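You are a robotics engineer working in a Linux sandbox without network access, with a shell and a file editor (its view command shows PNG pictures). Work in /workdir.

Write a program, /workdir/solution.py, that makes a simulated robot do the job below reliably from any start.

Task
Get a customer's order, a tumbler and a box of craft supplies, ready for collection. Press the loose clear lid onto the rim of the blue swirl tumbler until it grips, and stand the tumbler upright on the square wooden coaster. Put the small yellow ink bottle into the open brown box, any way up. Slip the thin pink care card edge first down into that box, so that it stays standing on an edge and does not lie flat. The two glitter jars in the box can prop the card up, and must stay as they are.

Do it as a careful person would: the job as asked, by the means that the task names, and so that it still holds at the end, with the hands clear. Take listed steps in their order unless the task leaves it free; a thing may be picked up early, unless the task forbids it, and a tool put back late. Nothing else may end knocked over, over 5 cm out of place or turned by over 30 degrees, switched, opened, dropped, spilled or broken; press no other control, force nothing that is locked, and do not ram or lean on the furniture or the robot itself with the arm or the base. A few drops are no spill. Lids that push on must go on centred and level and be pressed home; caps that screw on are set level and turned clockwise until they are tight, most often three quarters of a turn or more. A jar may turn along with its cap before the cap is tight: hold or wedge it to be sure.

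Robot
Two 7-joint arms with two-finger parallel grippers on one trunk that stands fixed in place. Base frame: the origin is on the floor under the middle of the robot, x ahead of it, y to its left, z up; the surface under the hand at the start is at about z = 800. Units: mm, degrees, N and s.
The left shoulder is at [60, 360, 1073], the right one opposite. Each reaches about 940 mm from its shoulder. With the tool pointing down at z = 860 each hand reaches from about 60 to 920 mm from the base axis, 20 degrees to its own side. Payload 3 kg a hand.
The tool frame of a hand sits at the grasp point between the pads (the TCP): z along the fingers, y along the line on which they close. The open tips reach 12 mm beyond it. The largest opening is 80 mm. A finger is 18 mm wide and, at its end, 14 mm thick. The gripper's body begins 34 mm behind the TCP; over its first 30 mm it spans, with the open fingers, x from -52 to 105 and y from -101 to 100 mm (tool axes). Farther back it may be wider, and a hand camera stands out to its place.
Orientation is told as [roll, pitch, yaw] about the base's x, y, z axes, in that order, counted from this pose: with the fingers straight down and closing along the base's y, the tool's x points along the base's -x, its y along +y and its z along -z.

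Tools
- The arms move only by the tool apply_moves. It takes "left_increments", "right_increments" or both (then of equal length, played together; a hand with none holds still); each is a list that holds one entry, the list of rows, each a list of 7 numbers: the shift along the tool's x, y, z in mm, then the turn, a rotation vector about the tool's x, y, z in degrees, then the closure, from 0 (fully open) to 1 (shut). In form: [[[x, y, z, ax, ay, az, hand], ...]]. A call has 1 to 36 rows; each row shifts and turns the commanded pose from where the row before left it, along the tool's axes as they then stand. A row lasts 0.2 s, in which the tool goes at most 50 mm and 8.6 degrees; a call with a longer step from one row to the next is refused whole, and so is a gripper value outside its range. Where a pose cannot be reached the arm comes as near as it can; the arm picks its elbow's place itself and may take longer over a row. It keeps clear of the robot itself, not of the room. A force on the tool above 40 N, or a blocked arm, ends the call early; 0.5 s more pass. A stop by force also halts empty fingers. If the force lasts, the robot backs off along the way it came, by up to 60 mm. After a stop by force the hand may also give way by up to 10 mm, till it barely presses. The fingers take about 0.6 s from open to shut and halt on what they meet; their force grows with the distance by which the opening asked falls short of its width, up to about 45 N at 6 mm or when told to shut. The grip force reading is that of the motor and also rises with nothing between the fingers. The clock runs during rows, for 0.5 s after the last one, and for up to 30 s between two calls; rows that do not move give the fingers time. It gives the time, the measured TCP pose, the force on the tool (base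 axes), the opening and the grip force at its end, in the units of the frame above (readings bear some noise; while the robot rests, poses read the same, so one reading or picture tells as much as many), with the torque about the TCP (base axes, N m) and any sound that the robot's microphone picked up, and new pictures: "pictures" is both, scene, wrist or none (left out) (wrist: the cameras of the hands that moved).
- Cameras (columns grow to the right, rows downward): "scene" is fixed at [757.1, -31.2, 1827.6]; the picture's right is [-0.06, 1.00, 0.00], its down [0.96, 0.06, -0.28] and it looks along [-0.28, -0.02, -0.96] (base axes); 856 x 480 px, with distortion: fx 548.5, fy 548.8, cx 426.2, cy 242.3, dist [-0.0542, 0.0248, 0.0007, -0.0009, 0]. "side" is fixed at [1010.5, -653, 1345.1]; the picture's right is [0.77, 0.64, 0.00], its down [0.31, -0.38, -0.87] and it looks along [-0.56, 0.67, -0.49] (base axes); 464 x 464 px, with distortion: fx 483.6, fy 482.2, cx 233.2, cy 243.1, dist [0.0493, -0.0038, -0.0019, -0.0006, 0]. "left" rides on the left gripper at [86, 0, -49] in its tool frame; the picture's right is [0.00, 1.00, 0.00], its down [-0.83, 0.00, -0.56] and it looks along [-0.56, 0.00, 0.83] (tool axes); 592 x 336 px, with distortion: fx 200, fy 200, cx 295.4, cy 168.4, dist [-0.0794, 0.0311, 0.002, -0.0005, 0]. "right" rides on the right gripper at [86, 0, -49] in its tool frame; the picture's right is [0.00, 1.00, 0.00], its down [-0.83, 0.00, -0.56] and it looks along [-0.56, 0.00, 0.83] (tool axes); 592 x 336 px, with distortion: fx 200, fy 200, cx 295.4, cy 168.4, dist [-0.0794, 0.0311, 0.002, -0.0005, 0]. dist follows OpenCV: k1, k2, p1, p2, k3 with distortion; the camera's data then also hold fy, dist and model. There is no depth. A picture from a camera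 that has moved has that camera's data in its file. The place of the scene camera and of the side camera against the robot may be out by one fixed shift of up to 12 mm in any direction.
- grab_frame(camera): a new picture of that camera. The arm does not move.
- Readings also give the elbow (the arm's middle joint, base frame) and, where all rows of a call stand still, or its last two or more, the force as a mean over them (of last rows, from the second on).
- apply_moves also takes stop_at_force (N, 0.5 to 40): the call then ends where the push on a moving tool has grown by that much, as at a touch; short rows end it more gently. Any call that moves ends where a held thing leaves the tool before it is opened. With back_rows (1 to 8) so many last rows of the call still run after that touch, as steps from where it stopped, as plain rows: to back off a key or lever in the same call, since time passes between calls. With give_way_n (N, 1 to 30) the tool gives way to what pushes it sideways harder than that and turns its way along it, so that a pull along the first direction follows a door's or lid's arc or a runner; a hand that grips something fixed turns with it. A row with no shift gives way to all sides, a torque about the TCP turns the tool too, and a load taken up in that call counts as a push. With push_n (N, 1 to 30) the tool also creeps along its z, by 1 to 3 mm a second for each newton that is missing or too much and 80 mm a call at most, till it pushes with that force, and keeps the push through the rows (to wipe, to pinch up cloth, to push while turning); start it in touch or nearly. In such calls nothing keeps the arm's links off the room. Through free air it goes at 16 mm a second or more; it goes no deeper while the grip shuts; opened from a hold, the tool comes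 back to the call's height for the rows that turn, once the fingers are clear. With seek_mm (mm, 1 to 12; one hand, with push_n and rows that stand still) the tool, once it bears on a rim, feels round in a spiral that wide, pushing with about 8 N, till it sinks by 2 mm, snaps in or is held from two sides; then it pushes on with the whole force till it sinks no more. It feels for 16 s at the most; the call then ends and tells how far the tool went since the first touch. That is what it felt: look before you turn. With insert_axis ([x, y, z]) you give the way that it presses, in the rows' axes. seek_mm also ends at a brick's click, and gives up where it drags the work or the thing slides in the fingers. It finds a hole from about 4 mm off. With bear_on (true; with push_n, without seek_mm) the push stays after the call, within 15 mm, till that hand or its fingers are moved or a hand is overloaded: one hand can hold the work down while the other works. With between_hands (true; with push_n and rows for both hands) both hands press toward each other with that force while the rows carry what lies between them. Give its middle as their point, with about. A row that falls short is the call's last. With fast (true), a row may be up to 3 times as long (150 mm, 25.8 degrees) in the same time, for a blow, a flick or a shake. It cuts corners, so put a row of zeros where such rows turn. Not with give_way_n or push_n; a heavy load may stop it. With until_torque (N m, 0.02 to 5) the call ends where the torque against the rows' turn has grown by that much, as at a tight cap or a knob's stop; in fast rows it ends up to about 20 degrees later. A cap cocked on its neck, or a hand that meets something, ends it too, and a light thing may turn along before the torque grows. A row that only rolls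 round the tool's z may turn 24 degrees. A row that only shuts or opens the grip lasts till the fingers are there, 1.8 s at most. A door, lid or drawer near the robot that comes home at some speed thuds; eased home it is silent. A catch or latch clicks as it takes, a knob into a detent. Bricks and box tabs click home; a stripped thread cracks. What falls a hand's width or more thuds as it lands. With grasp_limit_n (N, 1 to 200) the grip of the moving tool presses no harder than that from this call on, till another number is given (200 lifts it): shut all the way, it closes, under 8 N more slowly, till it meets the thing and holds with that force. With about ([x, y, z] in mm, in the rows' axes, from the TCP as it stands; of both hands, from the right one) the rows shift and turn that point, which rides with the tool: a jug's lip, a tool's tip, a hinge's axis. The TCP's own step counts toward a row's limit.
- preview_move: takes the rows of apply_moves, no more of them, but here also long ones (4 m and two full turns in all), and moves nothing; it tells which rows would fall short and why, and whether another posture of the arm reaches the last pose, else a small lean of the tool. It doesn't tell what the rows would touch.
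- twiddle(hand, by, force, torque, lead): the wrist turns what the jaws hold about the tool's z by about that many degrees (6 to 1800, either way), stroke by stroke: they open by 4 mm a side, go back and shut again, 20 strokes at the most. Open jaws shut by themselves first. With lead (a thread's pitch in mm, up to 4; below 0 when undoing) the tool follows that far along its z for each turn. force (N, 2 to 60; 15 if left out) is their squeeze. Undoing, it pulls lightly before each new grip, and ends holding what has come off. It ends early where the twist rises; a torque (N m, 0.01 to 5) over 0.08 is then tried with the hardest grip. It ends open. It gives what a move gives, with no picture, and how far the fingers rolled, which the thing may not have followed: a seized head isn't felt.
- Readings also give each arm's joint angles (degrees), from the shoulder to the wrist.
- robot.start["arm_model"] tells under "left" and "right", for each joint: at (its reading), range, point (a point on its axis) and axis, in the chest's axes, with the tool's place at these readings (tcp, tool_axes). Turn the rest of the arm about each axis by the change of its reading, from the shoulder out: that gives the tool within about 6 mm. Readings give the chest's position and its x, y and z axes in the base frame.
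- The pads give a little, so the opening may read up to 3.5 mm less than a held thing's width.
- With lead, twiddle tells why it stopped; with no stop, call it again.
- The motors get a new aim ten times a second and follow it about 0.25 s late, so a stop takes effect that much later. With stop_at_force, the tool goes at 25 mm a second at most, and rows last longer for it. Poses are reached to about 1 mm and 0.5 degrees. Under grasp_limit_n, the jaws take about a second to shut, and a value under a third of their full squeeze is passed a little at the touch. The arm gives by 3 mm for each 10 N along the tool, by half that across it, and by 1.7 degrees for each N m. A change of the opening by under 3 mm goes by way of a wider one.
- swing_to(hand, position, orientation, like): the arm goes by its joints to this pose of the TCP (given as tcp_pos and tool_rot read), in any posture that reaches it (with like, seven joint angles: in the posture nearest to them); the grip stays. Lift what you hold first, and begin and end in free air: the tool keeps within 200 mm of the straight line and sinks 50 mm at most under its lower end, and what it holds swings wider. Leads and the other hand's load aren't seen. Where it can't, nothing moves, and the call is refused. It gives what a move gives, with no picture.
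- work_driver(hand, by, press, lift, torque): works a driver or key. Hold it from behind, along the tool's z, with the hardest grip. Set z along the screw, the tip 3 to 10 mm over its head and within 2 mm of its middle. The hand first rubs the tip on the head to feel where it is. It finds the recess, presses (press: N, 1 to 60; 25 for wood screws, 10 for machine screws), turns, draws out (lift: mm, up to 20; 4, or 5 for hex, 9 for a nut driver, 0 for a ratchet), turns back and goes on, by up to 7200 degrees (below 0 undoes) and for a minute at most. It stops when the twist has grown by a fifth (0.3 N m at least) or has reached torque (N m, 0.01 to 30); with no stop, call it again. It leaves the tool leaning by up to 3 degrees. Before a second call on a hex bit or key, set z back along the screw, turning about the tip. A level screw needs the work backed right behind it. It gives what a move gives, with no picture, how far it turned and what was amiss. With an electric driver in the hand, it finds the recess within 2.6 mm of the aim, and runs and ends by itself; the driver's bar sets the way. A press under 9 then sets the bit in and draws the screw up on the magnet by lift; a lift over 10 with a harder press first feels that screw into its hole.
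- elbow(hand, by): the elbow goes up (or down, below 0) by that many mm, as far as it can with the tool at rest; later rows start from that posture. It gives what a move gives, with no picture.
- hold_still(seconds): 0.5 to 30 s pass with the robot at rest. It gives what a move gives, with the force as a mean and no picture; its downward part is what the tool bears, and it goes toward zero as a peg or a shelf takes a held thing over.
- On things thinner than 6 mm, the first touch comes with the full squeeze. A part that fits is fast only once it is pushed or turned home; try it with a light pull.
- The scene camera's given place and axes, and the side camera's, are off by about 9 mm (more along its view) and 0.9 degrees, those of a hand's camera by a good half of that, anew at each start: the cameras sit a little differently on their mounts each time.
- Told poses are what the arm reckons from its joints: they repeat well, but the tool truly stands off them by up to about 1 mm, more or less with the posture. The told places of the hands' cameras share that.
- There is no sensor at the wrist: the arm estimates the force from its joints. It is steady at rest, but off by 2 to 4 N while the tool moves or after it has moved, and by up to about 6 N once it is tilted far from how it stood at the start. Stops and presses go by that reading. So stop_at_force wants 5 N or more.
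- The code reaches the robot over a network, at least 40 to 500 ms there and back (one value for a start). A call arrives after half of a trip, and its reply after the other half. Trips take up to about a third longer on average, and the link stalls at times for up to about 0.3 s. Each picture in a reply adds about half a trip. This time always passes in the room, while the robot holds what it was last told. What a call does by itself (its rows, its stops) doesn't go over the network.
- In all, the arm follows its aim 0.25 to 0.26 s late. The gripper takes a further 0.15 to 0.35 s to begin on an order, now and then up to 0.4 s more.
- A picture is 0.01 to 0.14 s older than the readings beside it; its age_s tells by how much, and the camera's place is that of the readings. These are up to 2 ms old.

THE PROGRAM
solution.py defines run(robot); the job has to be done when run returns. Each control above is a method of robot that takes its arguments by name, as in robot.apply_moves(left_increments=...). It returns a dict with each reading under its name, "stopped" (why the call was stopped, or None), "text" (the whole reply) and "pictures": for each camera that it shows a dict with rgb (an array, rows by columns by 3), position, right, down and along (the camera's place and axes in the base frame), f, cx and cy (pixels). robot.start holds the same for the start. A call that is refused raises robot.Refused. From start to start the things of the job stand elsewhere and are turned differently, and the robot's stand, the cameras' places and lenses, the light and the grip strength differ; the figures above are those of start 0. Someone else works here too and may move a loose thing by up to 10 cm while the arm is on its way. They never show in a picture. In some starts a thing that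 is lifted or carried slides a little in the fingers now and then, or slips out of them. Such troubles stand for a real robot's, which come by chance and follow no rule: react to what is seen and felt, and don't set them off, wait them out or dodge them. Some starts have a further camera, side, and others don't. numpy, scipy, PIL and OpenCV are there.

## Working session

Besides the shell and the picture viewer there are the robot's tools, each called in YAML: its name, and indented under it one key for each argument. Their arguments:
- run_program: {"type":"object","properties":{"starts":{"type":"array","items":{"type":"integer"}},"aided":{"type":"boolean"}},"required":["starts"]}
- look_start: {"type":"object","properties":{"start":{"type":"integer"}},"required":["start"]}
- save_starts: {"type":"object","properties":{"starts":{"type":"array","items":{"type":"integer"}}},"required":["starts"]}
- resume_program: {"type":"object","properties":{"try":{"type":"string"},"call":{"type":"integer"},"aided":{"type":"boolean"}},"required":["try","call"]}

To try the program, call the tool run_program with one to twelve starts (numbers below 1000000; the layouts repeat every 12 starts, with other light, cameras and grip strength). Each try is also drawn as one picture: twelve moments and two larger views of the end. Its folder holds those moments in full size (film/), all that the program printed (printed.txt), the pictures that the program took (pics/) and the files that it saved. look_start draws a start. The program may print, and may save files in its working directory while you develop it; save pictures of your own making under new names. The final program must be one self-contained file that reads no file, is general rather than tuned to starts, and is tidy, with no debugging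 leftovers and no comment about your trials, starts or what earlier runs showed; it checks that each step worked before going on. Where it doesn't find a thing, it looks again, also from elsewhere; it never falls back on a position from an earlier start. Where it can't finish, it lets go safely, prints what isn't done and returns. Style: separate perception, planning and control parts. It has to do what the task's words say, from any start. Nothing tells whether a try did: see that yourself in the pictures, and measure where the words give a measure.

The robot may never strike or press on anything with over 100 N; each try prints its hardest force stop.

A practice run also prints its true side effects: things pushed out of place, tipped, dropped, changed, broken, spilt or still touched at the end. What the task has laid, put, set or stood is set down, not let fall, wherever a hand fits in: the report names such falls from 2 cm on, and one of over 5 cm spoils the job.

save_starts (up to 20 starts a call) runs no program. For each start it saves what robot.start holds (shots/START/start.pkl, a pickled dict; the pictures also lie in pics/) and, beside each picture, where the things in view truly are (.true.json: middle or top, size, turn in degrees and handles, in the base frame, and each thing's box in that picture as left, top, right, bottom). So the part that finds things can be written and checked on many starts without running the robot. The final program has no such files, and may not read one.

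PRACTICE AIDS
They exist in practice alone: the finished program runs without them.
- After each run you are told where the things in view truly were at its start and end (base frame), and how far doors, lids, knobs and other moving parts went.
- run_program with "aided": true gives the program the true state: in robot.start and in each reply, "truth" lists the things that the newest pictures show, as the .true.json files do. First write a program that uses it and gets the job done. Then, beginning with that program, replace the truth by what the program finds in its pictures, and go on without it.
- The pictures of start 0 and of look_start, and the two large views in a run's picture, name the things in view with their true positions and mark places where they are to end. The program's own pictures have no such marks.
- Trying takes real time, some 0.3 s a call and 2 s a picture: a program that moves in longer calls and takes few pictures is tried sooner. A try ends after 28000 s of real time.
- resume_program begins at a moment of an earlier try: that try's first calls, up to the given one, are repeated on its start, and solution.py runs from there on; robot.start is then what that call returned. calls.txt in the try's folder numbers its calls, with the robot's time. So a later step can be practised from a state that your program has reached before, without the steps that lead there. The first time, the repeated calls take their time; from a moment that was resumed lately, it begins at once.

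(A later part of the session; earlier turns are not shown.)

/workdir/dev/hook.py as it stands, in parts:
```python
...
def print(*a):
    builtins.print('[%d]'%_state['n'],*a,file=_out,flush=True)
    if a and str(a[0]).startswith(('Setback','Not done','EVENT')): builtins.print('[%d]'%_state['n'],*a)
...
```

run_program:
  starts: [2016,2017,2018,2019,2020,2021,2022,2023,2024,2025,2026,2027]

```text
start 2016: the program ran to its end; ended at 435 s after 296 calls; force stops 0; side effects: none; picture: runs/079_start2016/film.png
truly, at the start (base frame, mm): blue swirl tumbler middle [591.0, -220.0, 908.0], turned 148.0 degrees; wooden coaster middle [719.0, -238.0, 806.0], turned -3.0 degrees; yellow ink bottle middle [670.0, 240.0, 843.0], turned 0.0 degrees; packing box middle [750.0, 0.0, 844.0], turned -90.0 degrees; care card middle [620.0, -3.0, 801.0], turned -179.0 degrees; gift carton top [750.0, 0.0, 804.0], turned -90.0 degrees; ink bottle cap middle [670.0, 240.0, 873.0], turned 0.0 degrees; lid middle [750.0, 45.0, 887.0], turned -90.0 degrees; glitter jar middle [750.0, 45.0, 847.0], turned -90.0 degrees; lid middle [750.0, -45.0, 887.0], turned -90.0 degrees; glitter jar middle [750.0, -45.0, 847.0], turned -90.0 degrees; ink bottle cap middle [811.0, -351.0, 873.0], turned -71.0 degrees; ink bottle cap middle [815.0, -296.0, 873.0], turned -86.0 degrees; ink bottle cap middle [810.0, -408.0, 873.0], turned -70.0 degrees; tumbler lid middle [590.0, -100.0, 807.0], turned -90.0 degrees; turner switch middle [950.0, 304.0, 941.0], turned to -12.0 degrees (shut -12.0, open 12.0)
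truly, at the end (base frame, mm): blue swirl tumbler middle [718.0, -236.0, 920.0], turned 148.0 degrees; wooden coaster middle [719.0, -238.0, 806.0], turned -3.0 degrees; yellow ink bottle middle [752.0, 96.0, 847.0], turned 104.0 degrees; packing box middle [750.0, 0.0, 844.0], turned -90.0 degrees; care card middle [708.0, -1.0, 867.0], turned -180.0 degrees; gift carton top [750.0, 0.0, 804.0], turned -90.0 degrees; tumbler lid middle [718.0, -236.0, 1030.0], turned -90.0 degrees
truly, parts that move: turner switch turns from -12 (shut) to 12 (open) degrees: -12 at the start, -12 to -12 on the way, -12 at the end; drive socket turns from 0 (shut) to 360 (open) degrees: 0 at the start, 0 to 0 on the way, 0 at the end

start 2017: the program ran to its end; ended at 375 s after 256 calls; force stops 0; side effects: none; picture: runs/079_start2017/film.png
truly, at the start (base frame, mm): blue swirl tumbler middle [525.0, 62.0, 908.0], turned 29.0 degrees; wooden coaster middle [940.0, -269.0, 806.0], turned -126.0 degrees; yellow ink bottle middle [570.0, 290.0, 843.0], turned 0.0 degrees; packing box middle [650.0, 50.0, 844.0], turned -90.0 degrees; care card middle [470.0, 257.0, 801.0], turned 134.0 degrees; gift carton top [650.0, 50.0, 804.0], turned -90.0 degrees; ink bottle cap middle [715.0, -246.0, 873.0], turned -86.0 degrees; ink bottle cap middle [570.0, 290.0, 873.0], turned 0.0 degrees; ink bottle cap middle [711.0, -301.0, 873.0], turned -71.0 degrees; lid middle [650.0, 95.0, 887.0], turned -90.0 degrees; ink bottle cap middle [710.0, -358.0, 873.0], turned -70.0 degrees; ink bottle cap middle [797.0, -273.0, 873.0], turned -89.0 degrees; white ink bottle middle [715.0, -246.0, 843.0], turned -86.0 degrees; lid middle [650.0, 5.0, 887.0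], turned -90.0 degrees; teal ink bottle middle [711.0, -301.0, 843.0], turned -71.0 degrees; ink bottle cap middle [713.0, -419.0, 873.0], turned -90.0 degrees
truly, at the end (base frame, mm): blue swirl tumbler middle [943.0, -273.0, 920.0], turned -8.0 degrees; wooden coaster middle [940.0, -269.0, 806.0], turned -126.0 degrees; yellow ink bottle middle [650.0, 147.0, 847.0], turned 105.0 degrees; packing box middle [650.0, 50.0, 844.0], turned -90.0 degrees; care card middle [625.0, 52.0, 866.0], turned 1.0 degrees; gift carton top [650.0, 50.0, 804.0], turned -90.0 degrees; ink bottle cap middle [712.0, -476.0, 873.0], turned -106.0 degrees; ink bottle cap middle [713.0, -419.0, 873.0], turned -90.0 degrees; ink bottle cap middle [710.0, -358.0, 873.0], turned -70.0 degrees
truly, parts that move: turner switch turns from -12 (shut) to 12 (open) degrees: -12 at the start, -12 to -12 on the way, -12 at the end; drive socket turns from 0 (shut) to 360 (open) degrees: 0 at the start, 0 to 0 on the way, 0 at the end; dial turns from 0 (shut) to 355 (open) degrees: 0 at the start, 0 to 0 on the way, 0 at the end

start 2018: the program ran to its end; ended at 554 s after 362 calls; force stops 0; side effects: none; picture: runs/079_start2018/film.png
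truly, at the start (base frame, mm): blue swirl tumbler middle [493.0, -403.0, 908.0], turned 43.0 degrees; wooden coaster middle [544.0, -240.0, 806.0], turned -9.0 degrees; yellow ink bottle middle [620.0, 240.0, 843.0], turned 0.0 degrees; packing box middle [700.0, 0.0, 844.0], turned -90.0 degrees; care card middle [490.0, 187.0, 801.0], turned -97.0 degrees; gift carton top [700.0, 0.0, 804.0], turned -90.0 degrees; ink bottle cap middle [620.0, 240.0, 873.0], turned 0.0 degrees; ink bottle cap middle [761.0, -408.0, 873.0], turned -70.0 degrees; ink bottle cap middle [761.0, -351.0, 873.0], turned -71.0 degrees; ink bottle cap middle [763.0, -469.0, 873.0], turned -89.0 degrees; ink bottle cap middle [765.0, -296.0, 873.0], turned -86.0 degrees; ink bottle cap middle [762.0, -526.0, 873.0], turned -106.0 degrees; lid middle [700.0, 45.0, 887.0], turned -90.0 degrees; blue ink bottle middle [761.0, -408.0, 843.0], turned -70.0 degrees; teal ink bottle middle [761.0, -351.0, 843.0], turned -71.0 degrees; purple ink bottle middle [763.0, -469.0, 843.0], turned -89.0 degrees
truly, at the end (base frame, mm): blue swirl tumbler middle [542.0, -241.0, 920.0], turned 47.0 degrees; wooden coaster middle [544.0, -240.0, 806.0], turned -9.0 degrees; yellow ink bottle middle [701.0, 93.0, 847.0], turned 0.0 degrees; packing box middle [700.0, 0.0, 844.0], turned -90.0 degrees; care card middle [676.0, 1.0, 866.0], turned 1.0 degrees; tumbler lid middle [542.0, -241.0, 1030.0], turned -86.0 degrees
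truly, parts that move: turner switch turns from -12 (shut) to 12 (open) degrees: -12 at the start, -12 to -12 on the way, -12 at the end; drive socket turns from 0 (shut) to 360 (open) degrees: 0 at the start, 0 to 0 on the way, 0 at the end
Setback: the card has slipped out of the hand.

start 2019: the program ran to its end; ended at 369 s after 209 calls; force stops 0; side effects: none; picture: runs/079_start2019/film.png
truly, at the start (base frame, mm): blue swirl tumbler middle [546.0, -286.0, 908.0], turned 21.0 degrees; wooden coaster middle [634.0, -449.0, 806.0], turned -140.0 degrees; yellow ink bottle middle [620.0, 190.0, 843.0], turned 0.0 degrees; packing box middle [700.0, -50.0, 844.0], turned -90.0 degrees; care card middle [505.0, 120.0, 801.0], turned 18.0 degrees; gift carton top [700.0, -50.0, 804.0], turned -90.0 degrees; ink bottle cap middle [620.0, 190.0, 873.0], turned 0.0 degrees; lid middle [700.0, -5.0, 887.0], turned -90.0 degrees; glitter jar middle [700.0, -5.0, 847.0], turned -90.0 degrees; lid middle [700.0, -95.0, 887.0], turned -90.0 degrees; turner switch middle [900.0, 254.0, 941.0], turned to -12.0 degrees (shut -12.0, open 12.0); drive socket middle [900.0, 203.0, 896.0], turned to 0.0 degrees (shut 0.0, open 360.0); glitter jar middle [700.0, -95.0, 847.0], turned -90.0 degrees; turner arm middle [900.0, 45.0, 896.0], turned 90.0 degrees; ink bottle cap middle [765.0, -346.0, 873.0], turned -86.0 degrees; mixing cup middle [765.0, 370.0, 833.0], turned -94.0 degrees
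truly, at the end (base frame, mm): blue swirl tumbler middle [633.0, -448.0, 920.0], turned 24.0 degrees; wooden coaster middle [634.0, -449.0, 806.0], turned -140.0 degrees; yellow ink bottle middle [700.0, 42.0, 847.0], turned 0.0 degrees; packing box middle [700.0, -50.0, 844.0], turned -90.0 degrees; care card middle [675.0, -50.0, 866.0], turned 180.0 degrees; gift carton top [700.0, -50.0, 804.0], turned -90.0 degrees; tumbler lid middle [633.0, -448.0, 1030.0], turned -87.0 degrees
truly, parts that move: turner switch turns from -12 (shut) to 12 (open) degrees: -12 at the start, -12 to -12 on the way, -12 at the end; drive socket turns from 0 (shut) to 360 (open) degrees: 0 at the start, 0 to 0 on the way, 0 at the end

start 2020: the program ran to its end; ended at 361 s after 281 calls; force stops 0; side effects: none; picture: runs/079_start2020/film.png
truly, at the start (base frame, mm): blue swirl tumbler middle [539.0, -324.0, 908.0], turned -177.0 degrees; wooden coaster middle [654.0, -236.0, 806.0], turned -85.0 degrees; yellow ink bottle middle [620.0, 290.0, 843.0], turned 0.0 degrees; packing box middle [700.0, 50.0, 844.0], turned -90.0 degrees; care card middle [560.0, 140.0, 801.0], turned -66.0 degrees; gift carton top [700.0, 50.0, 804.0], turned -90.0 degrees; ink bottle cap middle [761.0, -358.0, 873.0], turned -70.0 degrees; ink bottle cap middle [761.0, -301.0, 873.0], turned -71.0 degrees; ink bottle cap middle [765.0, -246.0, 873.0], turned -86.0 degrees; ink bottle cap middle [763.0, -419.0, 873.0], turned -89.0 degrees; lid middle [700.0, 95.0, 887.0], turned -90.0 degrees; ink bottle cap middle [762.0, -476.0, 873.0], turned -106.0 degrees; blue ink bottle middle [761.0, -358.0, 843.0], turned -70.0 degrees; teal ink bottle middle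 [761.0, -301.0, 843.0], turned -71.0 degrees; lid middle [700.0, 5.0, 887.0], turned -90.0 degrees; ink bottle cap middle [620.0, 290.0, 873.0], turned 0.0 degrees
truly, at the end (base frame, mm): blue swirl tumbler middle [653.0, -235.0, 920.0], turned -177.0 degrees; wooden coaster middle [654.0, -236.0, 806.0], turned -85.0 degrees; yellow ink bottle middle [700.0, 145.0, 847.0], turned 0.0 degrees; packing box middle [700.0, 50.0, 844.0], turned -90.0 degrees; care card middle [675.0, 51.0, 866.0], turned -179.0 degrees; tumbler lid middle [652.0, -235.0, 1030.0], turned -89.0 degrees
truly, parts that move: drive socket turns from 0 (shut) to 360 (open) degrees: 0 at the start, 0 to 0 on the way, 0 at the end; turner switch turns from -12 (shut) to 12 (open) degrees: -12 at the start, -12 to -12 on the way, -12 at the end

start 2021: the program ran to its end; ended at 344 s after 242 calls; force stops 0; side effects: none; picture: runs/079_start2021/film.png
truly, at the start (base frame, mm): blue swirl tumbler middle [620.0, -150.0, 908.0], turned -90.0 degrees; wooden coaster middle [589.0, -285.0, 806.0], turned -29.0 degrees; yellow ink bottle middle [620.0, 290.0, 843.0], turned 0.0 degrees; packing box middle [700.0, 50.0, 844.0], turned -90.0 degrees; care card middle [519.0, 203.0, 801.0], turned 141.0 degrees; gift carton top [700.0, 50.0, 804.0], turned -90.0 degrees; lid middle [700.0, 95.0, 887.0], turned -90.0 degrees; ink bottle cap middle [620.0, 290.0, 873.0], turned 0.0 degrees; ink bottle cap middle [765.0, -246.0, 873.0], turned -86.0 degrees; ink bottle cap middle [761.0, -301.0, 873.0], turned -71.0 degrees; ink bottle cap middle [760.0, -358.0, 873.0], turned -70.0 degrees; lid middle [700.0, 5.0, 887.0], turned -90.0 degrees; glitter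 jar middle [700.0, 95.0, 847.0], turned -90.0 degrees; ink bottle cap middle [763.0, -419.0, 873.0], turned -90.0 degrees; white ink bottle middle [765.0, -246.0, 843.0], turned -86.0 degrees; teal ink bottle middle [761.0, -301.0, 843.0], turned -71.0 degrees
truly, at the end (base frame, mm): blue swirl tumbler middle [587.0, -285.0, 920.0], turned -89.0 degrees; wooden coaster middle [589.0, -285.0, 806.0], turned -29.0 degrees; yellow ink bottle middle [699.0, 144.0, 847.0], turned 0.0 degrees; packing box middle [700.0, 50.0, 844.0], turned -90.0 degrees; care card middle [675.0, 50.0, 866.0], turned 1.0 degrees; gift carton top [700.0, 50.0, 804.0], turned -90.0 degrees; tumbler lid middle [587.0, -285.0, 1030.0], turned -89.0 degrees
truly, parts that move: drive socket turns from 0 (shut) to 360 (open) degrees: 0 at the start, 0 to 0 on the way, 0 at the end; turner switch turns from -12 (shut) to 12 (open) degrees: -12 at the start, -12 to -12 on the way, -12 at the end

start 2022: the program ran to its end; ended at 470 s after 282 calls; force stops 0; side effects: none; picture: runs/079_start2022/film.png
truly, at the start (base frame, mm): blue swirl tumbler middle [499.0, -282.0, 908.0], turned -44.0 degrees; wooden coaster middle [650.0, -321.0, 806.0], turned -19.0 degrees; yellow ink bottle middle [620.0, 240.0, 843.0], turned 0.0 degrees; packing box middle [700.0, 0.0, 844.0], turned -90.0 degrees; care card middle [508.0, 241.0, 801.0], turned 143.0 degrees; gift carton top [700.0, 0.0, 804.0], turned -90.0 degrees; ink bottle cap middle [620.0, 240.0, 873.0], turned 0.0 degrees; lid middle [700.0, -45.0, 887.0], turned -90.0 degrees; lid middle [700.0, 45.0, 887.0], turned -90.0 degrees; ink bottle cap middle [765.0, -296.0, 873.0], turned -86.0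 degrees; tumbler lid middle [540.0, -100.0, 807.0], turned -90.0 degrees; ink bottle cap middle [761.0, -351.0, 873.0], turned -71.0 degrees
truly, at the end (base frame, mm): blue swirl tumbler middle [651.0, -322.0, 920.0], turned -44.0 degrees; wooden coaster middle [650.0, -321.0, 806.0], turned -19.0 degrees; yellow ink bottle middle [702.0, 94.0, 847.0], turned 0.0 degrees; packing box middle [700.0, 0.0, 844.0], turned -90.0 degrees; care card middle [676.0, 0.0, 866.0], turned 0.0 degrees; gift carton top [700.0, 0.0, 804.0], turned -90.0 degrees; tumbler lid middle [652.0, -322.0, 1030.0], turned -90.0 degrees
truly, parts that move: turner switch turns from -12 (shut) to 12 (open) degrees: -12 at the start, -12 to -12 on the way, -12 at the end; drive socket turns from 0 (shut) to 360 (open) degrees: 0 at the start, 0 to 0 on the way, 0 at the end
Setback: the card has been moved.

start 2023: the program ran to its end; ended at 443 s after 270 calls; force stops 0; side effects: none; picture: runs/079_start2023/film.png
truly, at the start (base frame, mm): blue swirl tumbler middle [592.0, -340.0, 908.0], turned -3.0 degrees; wooden coaster middle [714.0, -461.0, 806.0], turned -164.0 degrees; yellow ink bottle middle [670.0, 190.0, 843.0], turned 0.0 degrees; packing box middle [750.0, -50.0, 844.0], turned -90.0 degrees; care card middle [552.0, 242.0, 801.0], turned -30.0 degrees; gift carton top [750.0, -50.0, 804.0], turned -90.0 degrees; tumbler lid middle [590.0, -150.0, 807.0], turned -90.0 degrees; lid middle [750.0, -95.0, 887.0], turned -90.0 degrees; ink bottle cap middle [815.0, -346.0, 873.0], turned -86.0 degrees; ink bottle cap middle [670.0, 190.0, 873.0], turned 0.0 degrees; ink bottle cap middle [811.0, -401.0, 873.0], turned -71.0 degrees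; lid middle [750.0, -5.0, 887.0], turned -90.0 degrees; glitter jar middle [750.0, -95.0, 847.0], turned -90.0 degrees; ink bottle cap middle [810.0, -458.0, 873.0], turned -70.0 degrees; white ink bottle middle [815.0, -346.0, 843.0], turned -86.0 degrees
truly, at the end (base frame, mm): blue swirl tumbler middle [713.0, -459.0, 920.0], turned -3.0 degrees; wooden coaster middle [714.0, -461.0, 806.0], turned -164.0 degrees; yellow ink bottle middle [750.0, 42.0, 847.0], turned 0.0 degrees; packing box middle [750.0, -50.0, 844.0], turned -90.0 degrees; care card middle [709.0, -50.0, 866.0], turned 0.0 degrees; gift carton top [750.0, -50.0, 804.0], turned -90.0 degrees; tumbler lid middle [713.0, -459.0, 1030.0], turned -91.0 degrees
truly, parts that move: turner switch turns from -12 (shut) to 12 (open) degrees: -12 at the start, -12 to -12 on the way, -12 at the end; drive socket turns from 0 (shut) to 360 (open) degrees: 0 at the start, 0 to 0 on the way, 0 at the end

start 2024: the program ran to its end; ended at 366 s after 260 calls; force stops 0; side effects: none; picture: runs/079_start2024/film.png
truly, at the start (base frame, mm): blue swirl tumbler middle [522.0, -212.0, 908.0], turned 38.0 degrees; wooden coaster middle [657.0, -447.0, 806.0], turned -123.0 degrees; yellow ink bottle middle [620.0, 240.0, 843.0], turned 0.0 degrees; packing box middle [700.0, 0.0, 844.0], turned -90.0 degrees; care card middle [513.0, 231.0, 801.0], turned -47.0 degrees; gift carton top [700.0, 0.0, 804.0], turned -90.0 degrees; ink bottle cap middle [620.0, 240.0, 873.0], turned 0.0 degrees; lid middle [700.0, 45.0, 887.0], turned -90.0 degrees; glitter jar middle [700.0, 45.0, 847.0], turned -90.0 degrees; lid middle [700.0, -45.0, 887.0], turned -90.0 degrees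; ink bottle cap middle [765.0, -296.0, 873.0], turned -86.0 degrees; ink bottle cap middle [761.0, -351.0, 873.0], turned -71.0 degrees; ink bottle cap middle [761.0, -408.0, 873.0], turned -70.0 degrees; tumbler lid middle [540.0, -100.0, 807.0], turned -90.0 degrees; white ink bottle middle [765.0, -296.0, 843.0], turned -86.0 degrees; teal ink bottle middle [761.0, -351.0, 843.0], turned -71.0 degrees
truly, at the end (base frame, mm): blue swirl tumbler middle [656.0, -447.0, 920.0], turned 37.0 degrees; wooden coaster middle [657.0, -447.0, 806.0], turned -123.0 degrees; yellow ink bottle middle [699.0, 94.0, 847.0], turned 0.0 degrees; packing box middle [700.0, 0.0, 844.0], turned -90.0 degrees; care card middle [675.0, 1.0, 866.0], turned -179.0 degrees; gift carton top [700.0, 0.0, 804.0], turned -90.0 degrees; tumbler lid middle [656.0, -446.0, 1030.0], turned -90.0 degrees
truly, parts that move: turner switch turns from -12 (shut) to 12 (open) degrees: -12 at the start, -12 to -12 on the way, -12 at the end; drive socket turns from 0 (shut) to 360 (open) degrees: 0 at the start, 0 to 0 on the way, 0 at the end

start 2025: the program ran to its end; ended at 446 s after 268 calls; force stops 0; side effects: none; picture: runs/079_start2025/film.png
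truly, at the start (base frame, mm): blue swirl tumbler middle [560.0, -326.0, 908.0], turned 163.0 degrees; wooden coaster middle [478.0, -192.0, 806.0], turned -122.0 degrees; yellow ink bottle middle [570.0, 290.0, 843.0], turned 0.0 degrees; packing box middle [650.0, 50.0, 844.0], turned -90.0 degrees; care card middle [472.0, 180.0, 801.0], turned -93.0 degrees; gift carton top [650.0, 50.0, 804.0], turned -90.0 degrees; ink bottle cap middle [711.0, -301.0, 873.0], turned -71.0 degrees; ink bottle cap middle [570.0, 290.0, 873.0], turned 0.0 degrees; ink bottle cap middle [710.0, -358.0, 873.0], turned -70.0 degrees; ink bottle cap middle [715.0, -246.0, 873.0], turned -86.0 degrees; lid middle [650.0, 95.0, 887.0], turned -90.0 degrees; ink bottle cap middle [713.0, -419.0, 873.0], turned -90.0 degrees; turner switch middle [850.0, 354.0, 941.0], turned to -12.0 degrees (shut -12.0, open 12.0); ink bottle cap middle [797.0, -273.0, 873.0], turned -89.0 degrees; teal ink bottle middle [711.0, -301.0, 843.0], turned -71.0 degrees; ink bottle cap middle [712.0, -476.0, 873.0], turned -106.0 degrees
truly, at the end (base frame, mm): blue swirl tumbler middle [477.0, -190.0, 920.0], turned 162.0 degrees; wooden coaster middle [478.0, -192.0, 806.0], turned -122.0 degrees; yellow ink bottle middle [651.0, 144.0, 847.0], turned 0.0 degrees; packing box middle [650.0, 50.0, 844.0], turned -90.0 degrees; care card middle [625.0, 66.0, 866.0], turned 3.0 degrees; tumbler lid middle [477.0, -189.0, 1030.0], turned -90.0 degrees; ink bottle cap middle [712.0, -476.0, 873.0], turned -106.0 degrees; ink bottle cap middle [713.0, -419.0, 873.0], turned -90.0 degrees; ink bottle cap middle [710.0, -358.0, 873.0], turned -70.0 degrees
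truly, parts that move: turner switch turns from -12 (shut) to 12 (open) degrees: -12 at the start, -12 to -12 on the way, -12 at the end; drive socket turns from 0 (shut) to 360 (open) degrees: 0 at the start, 0 to 0 on the way, 0 at the end
Setback: the card has been moved.

start 2026: the program ran to its end; ended at 369 s after 271 calls; force stops 0; side effects: none; picture: runs/079_start2026/film.png
truly, at the start (base frame, mm): blue swirl tumbler middle [540.0, -373.0, 908.0], turned -26.0 degrees; wooden coaster middle [547.0, -171.0, 806.0], turned 93.0 degrees; yellow ink bottle middle [620.0, 290.0, 843.0], turned 0.0 degrees; packing box middle [700.0, 50.0, 844.0], turned -90.0 degrees; care card middle [552.0, 122.0, 801.0], turned -45.0 degrees; gift carton top [700.0, 50.0, 804.0], turned -90.0 degrees; ink bottle cap middle [620.0, 290.0, 873.0], turned 0.0 degrees; lid middle [700.0, 95.0, 887.0], turned -90.0 degrees; tumbler lid middle [540.0, -50.0, 807.0], turned -90.0 degrees; ink bottle cap middle [765.0, -246.0, 873.0], turned -86.0 degrees
truly, at the end (base frame, mm): blue swirl tumbler middle [546.0, -172.0, 920.0], turned -26.0 degrees; wooden coaster middle [547.0, -171.0, 806.0], turned 93.0 degrees; yellow ink bottle middle [700.0, 145.0, 847.0], turned 105.0 degrees; packing box middle [700.0, 50.0, 844.0], turned -90.0 degrees; care card middle [675.0, 50.0, 865.0], turned -180.0 degrees; gift carton top [700.0, 50.0, 804.0], turned -90.0 degrees; tumbler lid middle [546.0, -172.0, 1030.0], turned -90.0 degrees
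truly, parts that move: drive socket turns from 0 (shut) to 360 (open) degrees: 0 at the start, 0 to 0 on the way, 0 at the end; turner switch turns from -12 (shut) to 12 (open) degrees: -12 at the start, -12 to -12 on the way, -12 at the end

start 2027: the program ran to its end; ended at 440 s after 316 calls; force stops 0; side effects: none; picture: runs/079_start2027/film.png
truly, at the start (base frame, mm): blue swirl tumbler middle [679.0, -314.0, 908.0], turned 75.0 degrees; wooden coaster middle [602.0, -178.0, 806.0], turned -155.0 degrees; yellow ink bottle middle [620.0, 290.0, 843.0], turned 0.0 degrees; packing box middle [700.0, 50.0, 844.0], turned -90.0 degrees; care card middle [570.0, 119.0, 801.0], turned 107.0 degrees; gift carton top [700.0, 50.0, 804.0], turned -90.0 degrees; ink bottle cap middle [620.0, 290.0, 873.0], turned 0.0 degrees; lid middle [700.0, 95.0, 887.0], turned -90.0 degrees; lid middle [700.0, 5.0, 887.0], turned -90.0 degrees; glitter jar middle [700.0, 95.0, 847.0], turned -90.0 degrees; tumbler lid middle [540.0, -50.0, 807.0], turned -90.0 degrees; glitter jar middle [700.0, 5.0, 847.0], turned -90.0 degrees; ink bottle cap middle [765.0, -246.0, 873.0], turned -86.0 degrees; ink bottle cap middle [761.0, -301.0, 873.0], turned -71.0 degrees
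truly, at the end (base frame, mm): blue swirl tumbler middle [598.0, -174.0, 920.0], turned 75.0 degrees; wooden coaster middle [602.0, -178.0, 806.0], turned -155.0 degrees; yellow ink bottle middle [700.0, 147.0, 847.0], turned 104.0 degrees; packing box middle [700.0, 50.0, 844.0], turned -90.0 degrees; care card middle [674.0, 40.0, 865.0], turned 178.0 degrees; gift carton top [700.0, 50.0, 804.0], turned -90.0 degrees; tumbler lid middle [599.0, -175.0, 1030.0], turned -90.0 degrees
truly, parts that move: turner switch turns from -12 (shut) to 12 (open) degrees: -12 at the start, -12 to -12 on the way, -12 at the end; drive socket turns from 0 (shut) to 360 (open) degrees: 0 at the start, 0 to 0 on the way, 0 at the end
```

View /workdir/runs/079_start2017/film.png

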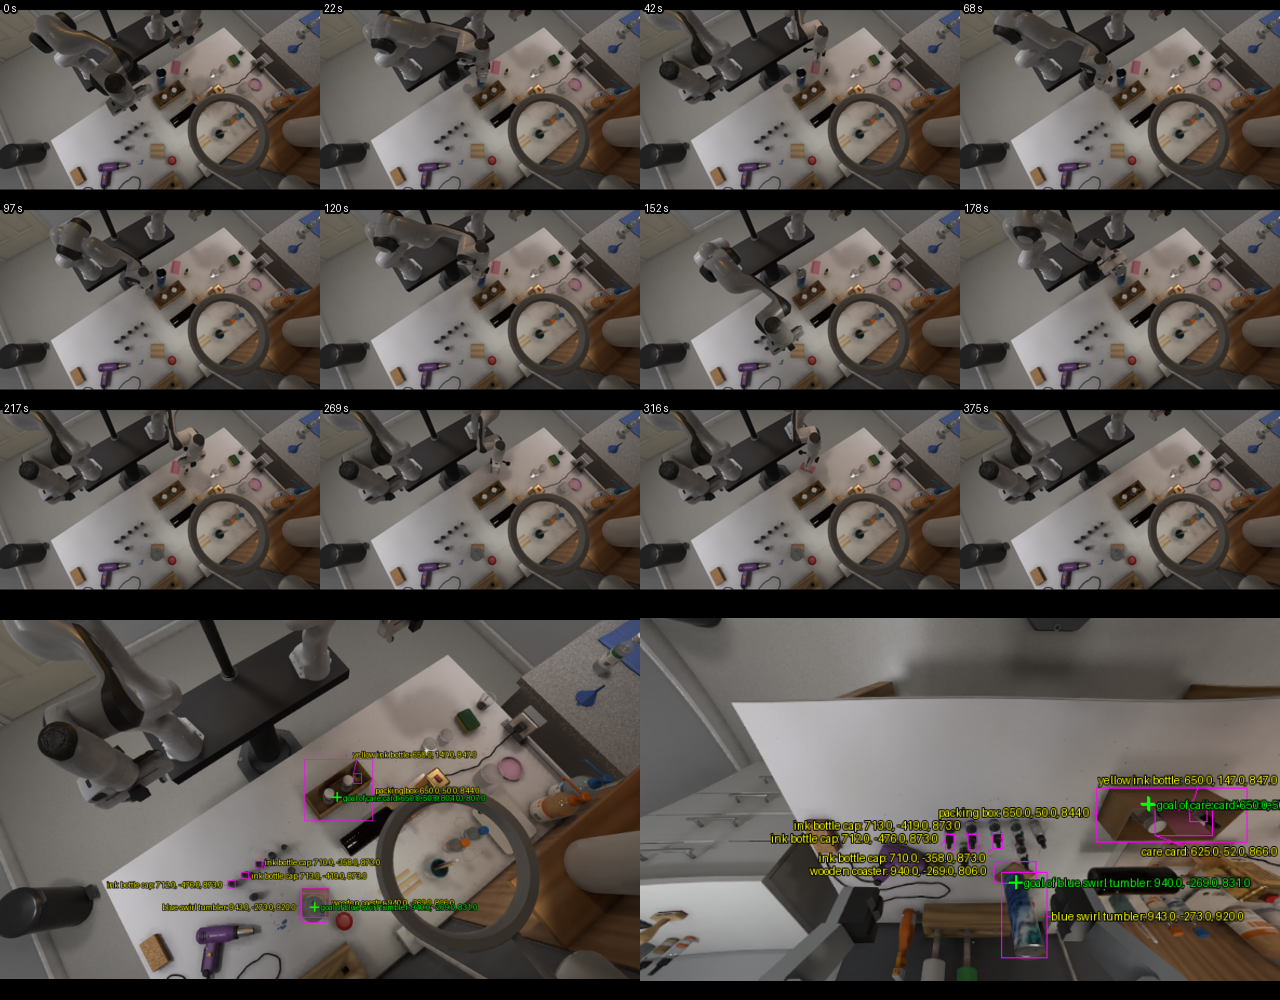

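View /workdir/runs/079_start2018/film.png

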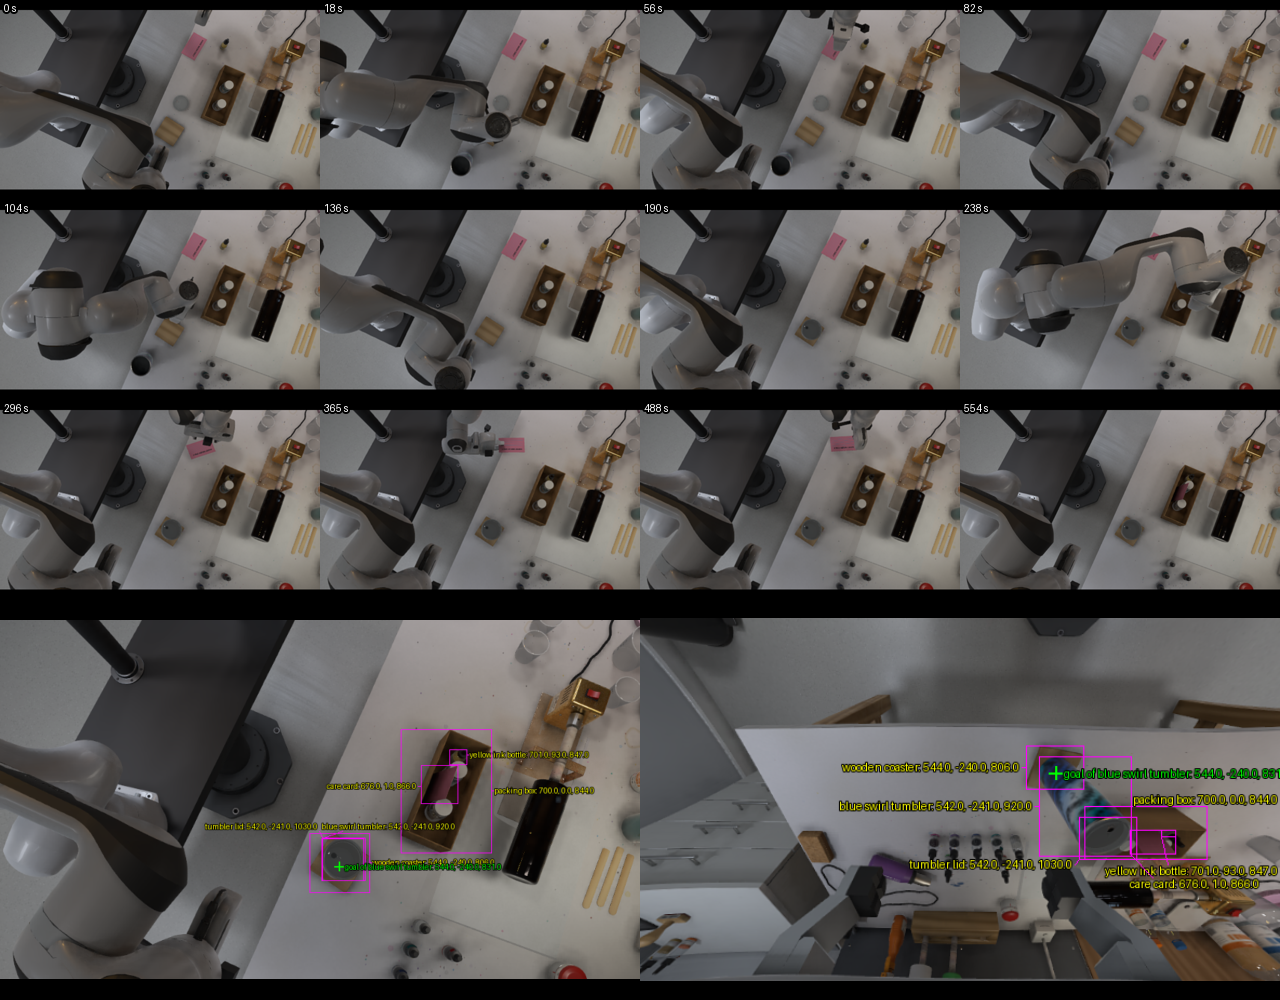

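```bash
cd /workdir; cmp solution.py dev/final_079.py && echo same; python - <<'EOF'
import glob,cv2,numpy as np
fs=sorted(glob.glob('/workdir/runs/079_start2017/film/*.png')+glob.glob('/workdir/runs/079_start2017/film/*.jpg')); print([f.split('/')[-1] for f in fs])
ps=sorted(glob.glob('/workdir/runs/079_start2017/pics/*.png')); print([p.split('/')[-1] for p in ps][20:34])
im=cv2.imread([f for f in fs if 'end' not in f][-1]); h,w=im.shape[:2]
cv2.imwrite('/workdir/dev/m2.png',cv2.resize(im[int(h*.35):int(h*.95),int(w*.38):int(w*.65)],None,fx=3,fy=3,interpolation=cv2.INTER_CUBIC))
EOF
cat runs/079_*/printed.txt; grep -n "open(\|import " solution.py | grep -v "\.open(\|def open"
```

```text
same
['00_0s.png', '01_22s.png', '02_42s.png', '03_68s.png', '04_97s.png', '05_120s.png', '06_152s.png', '07_178s.png', '08_217s.png', '09_269s.png', '10_316s.png', '11_375s.png']
['074_right.png', '088_right.png', '113_left.png', '119_right.png', '128_right.png', '135_right.png', '139_right.png', '142_right.png', '149_right.png', '155_left.png', '158_scene.png', '160_right.png', '162_left.png', '165_left.png']
Setback: the card has slipped out of the hand.
Setback: the card has been moved.
Setback: the card has been moved.
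8:import itertools
9:from dataclasses import dataclass, field, replace
11:import cv2
12:import numpy as np
13:from scipy.ndimage import map_coordinates, maximum_filter
14:from scipy.optimize import least_squares
15:from scipy.spatial.transform import Rotation
```

View /workdir/dev/m2.png

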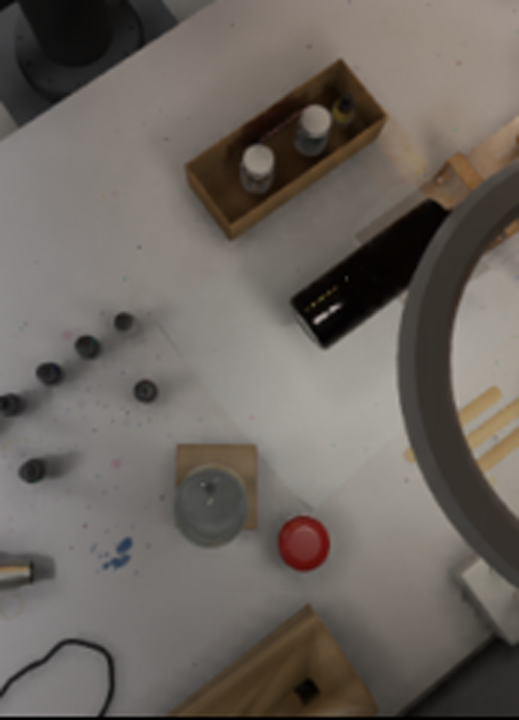

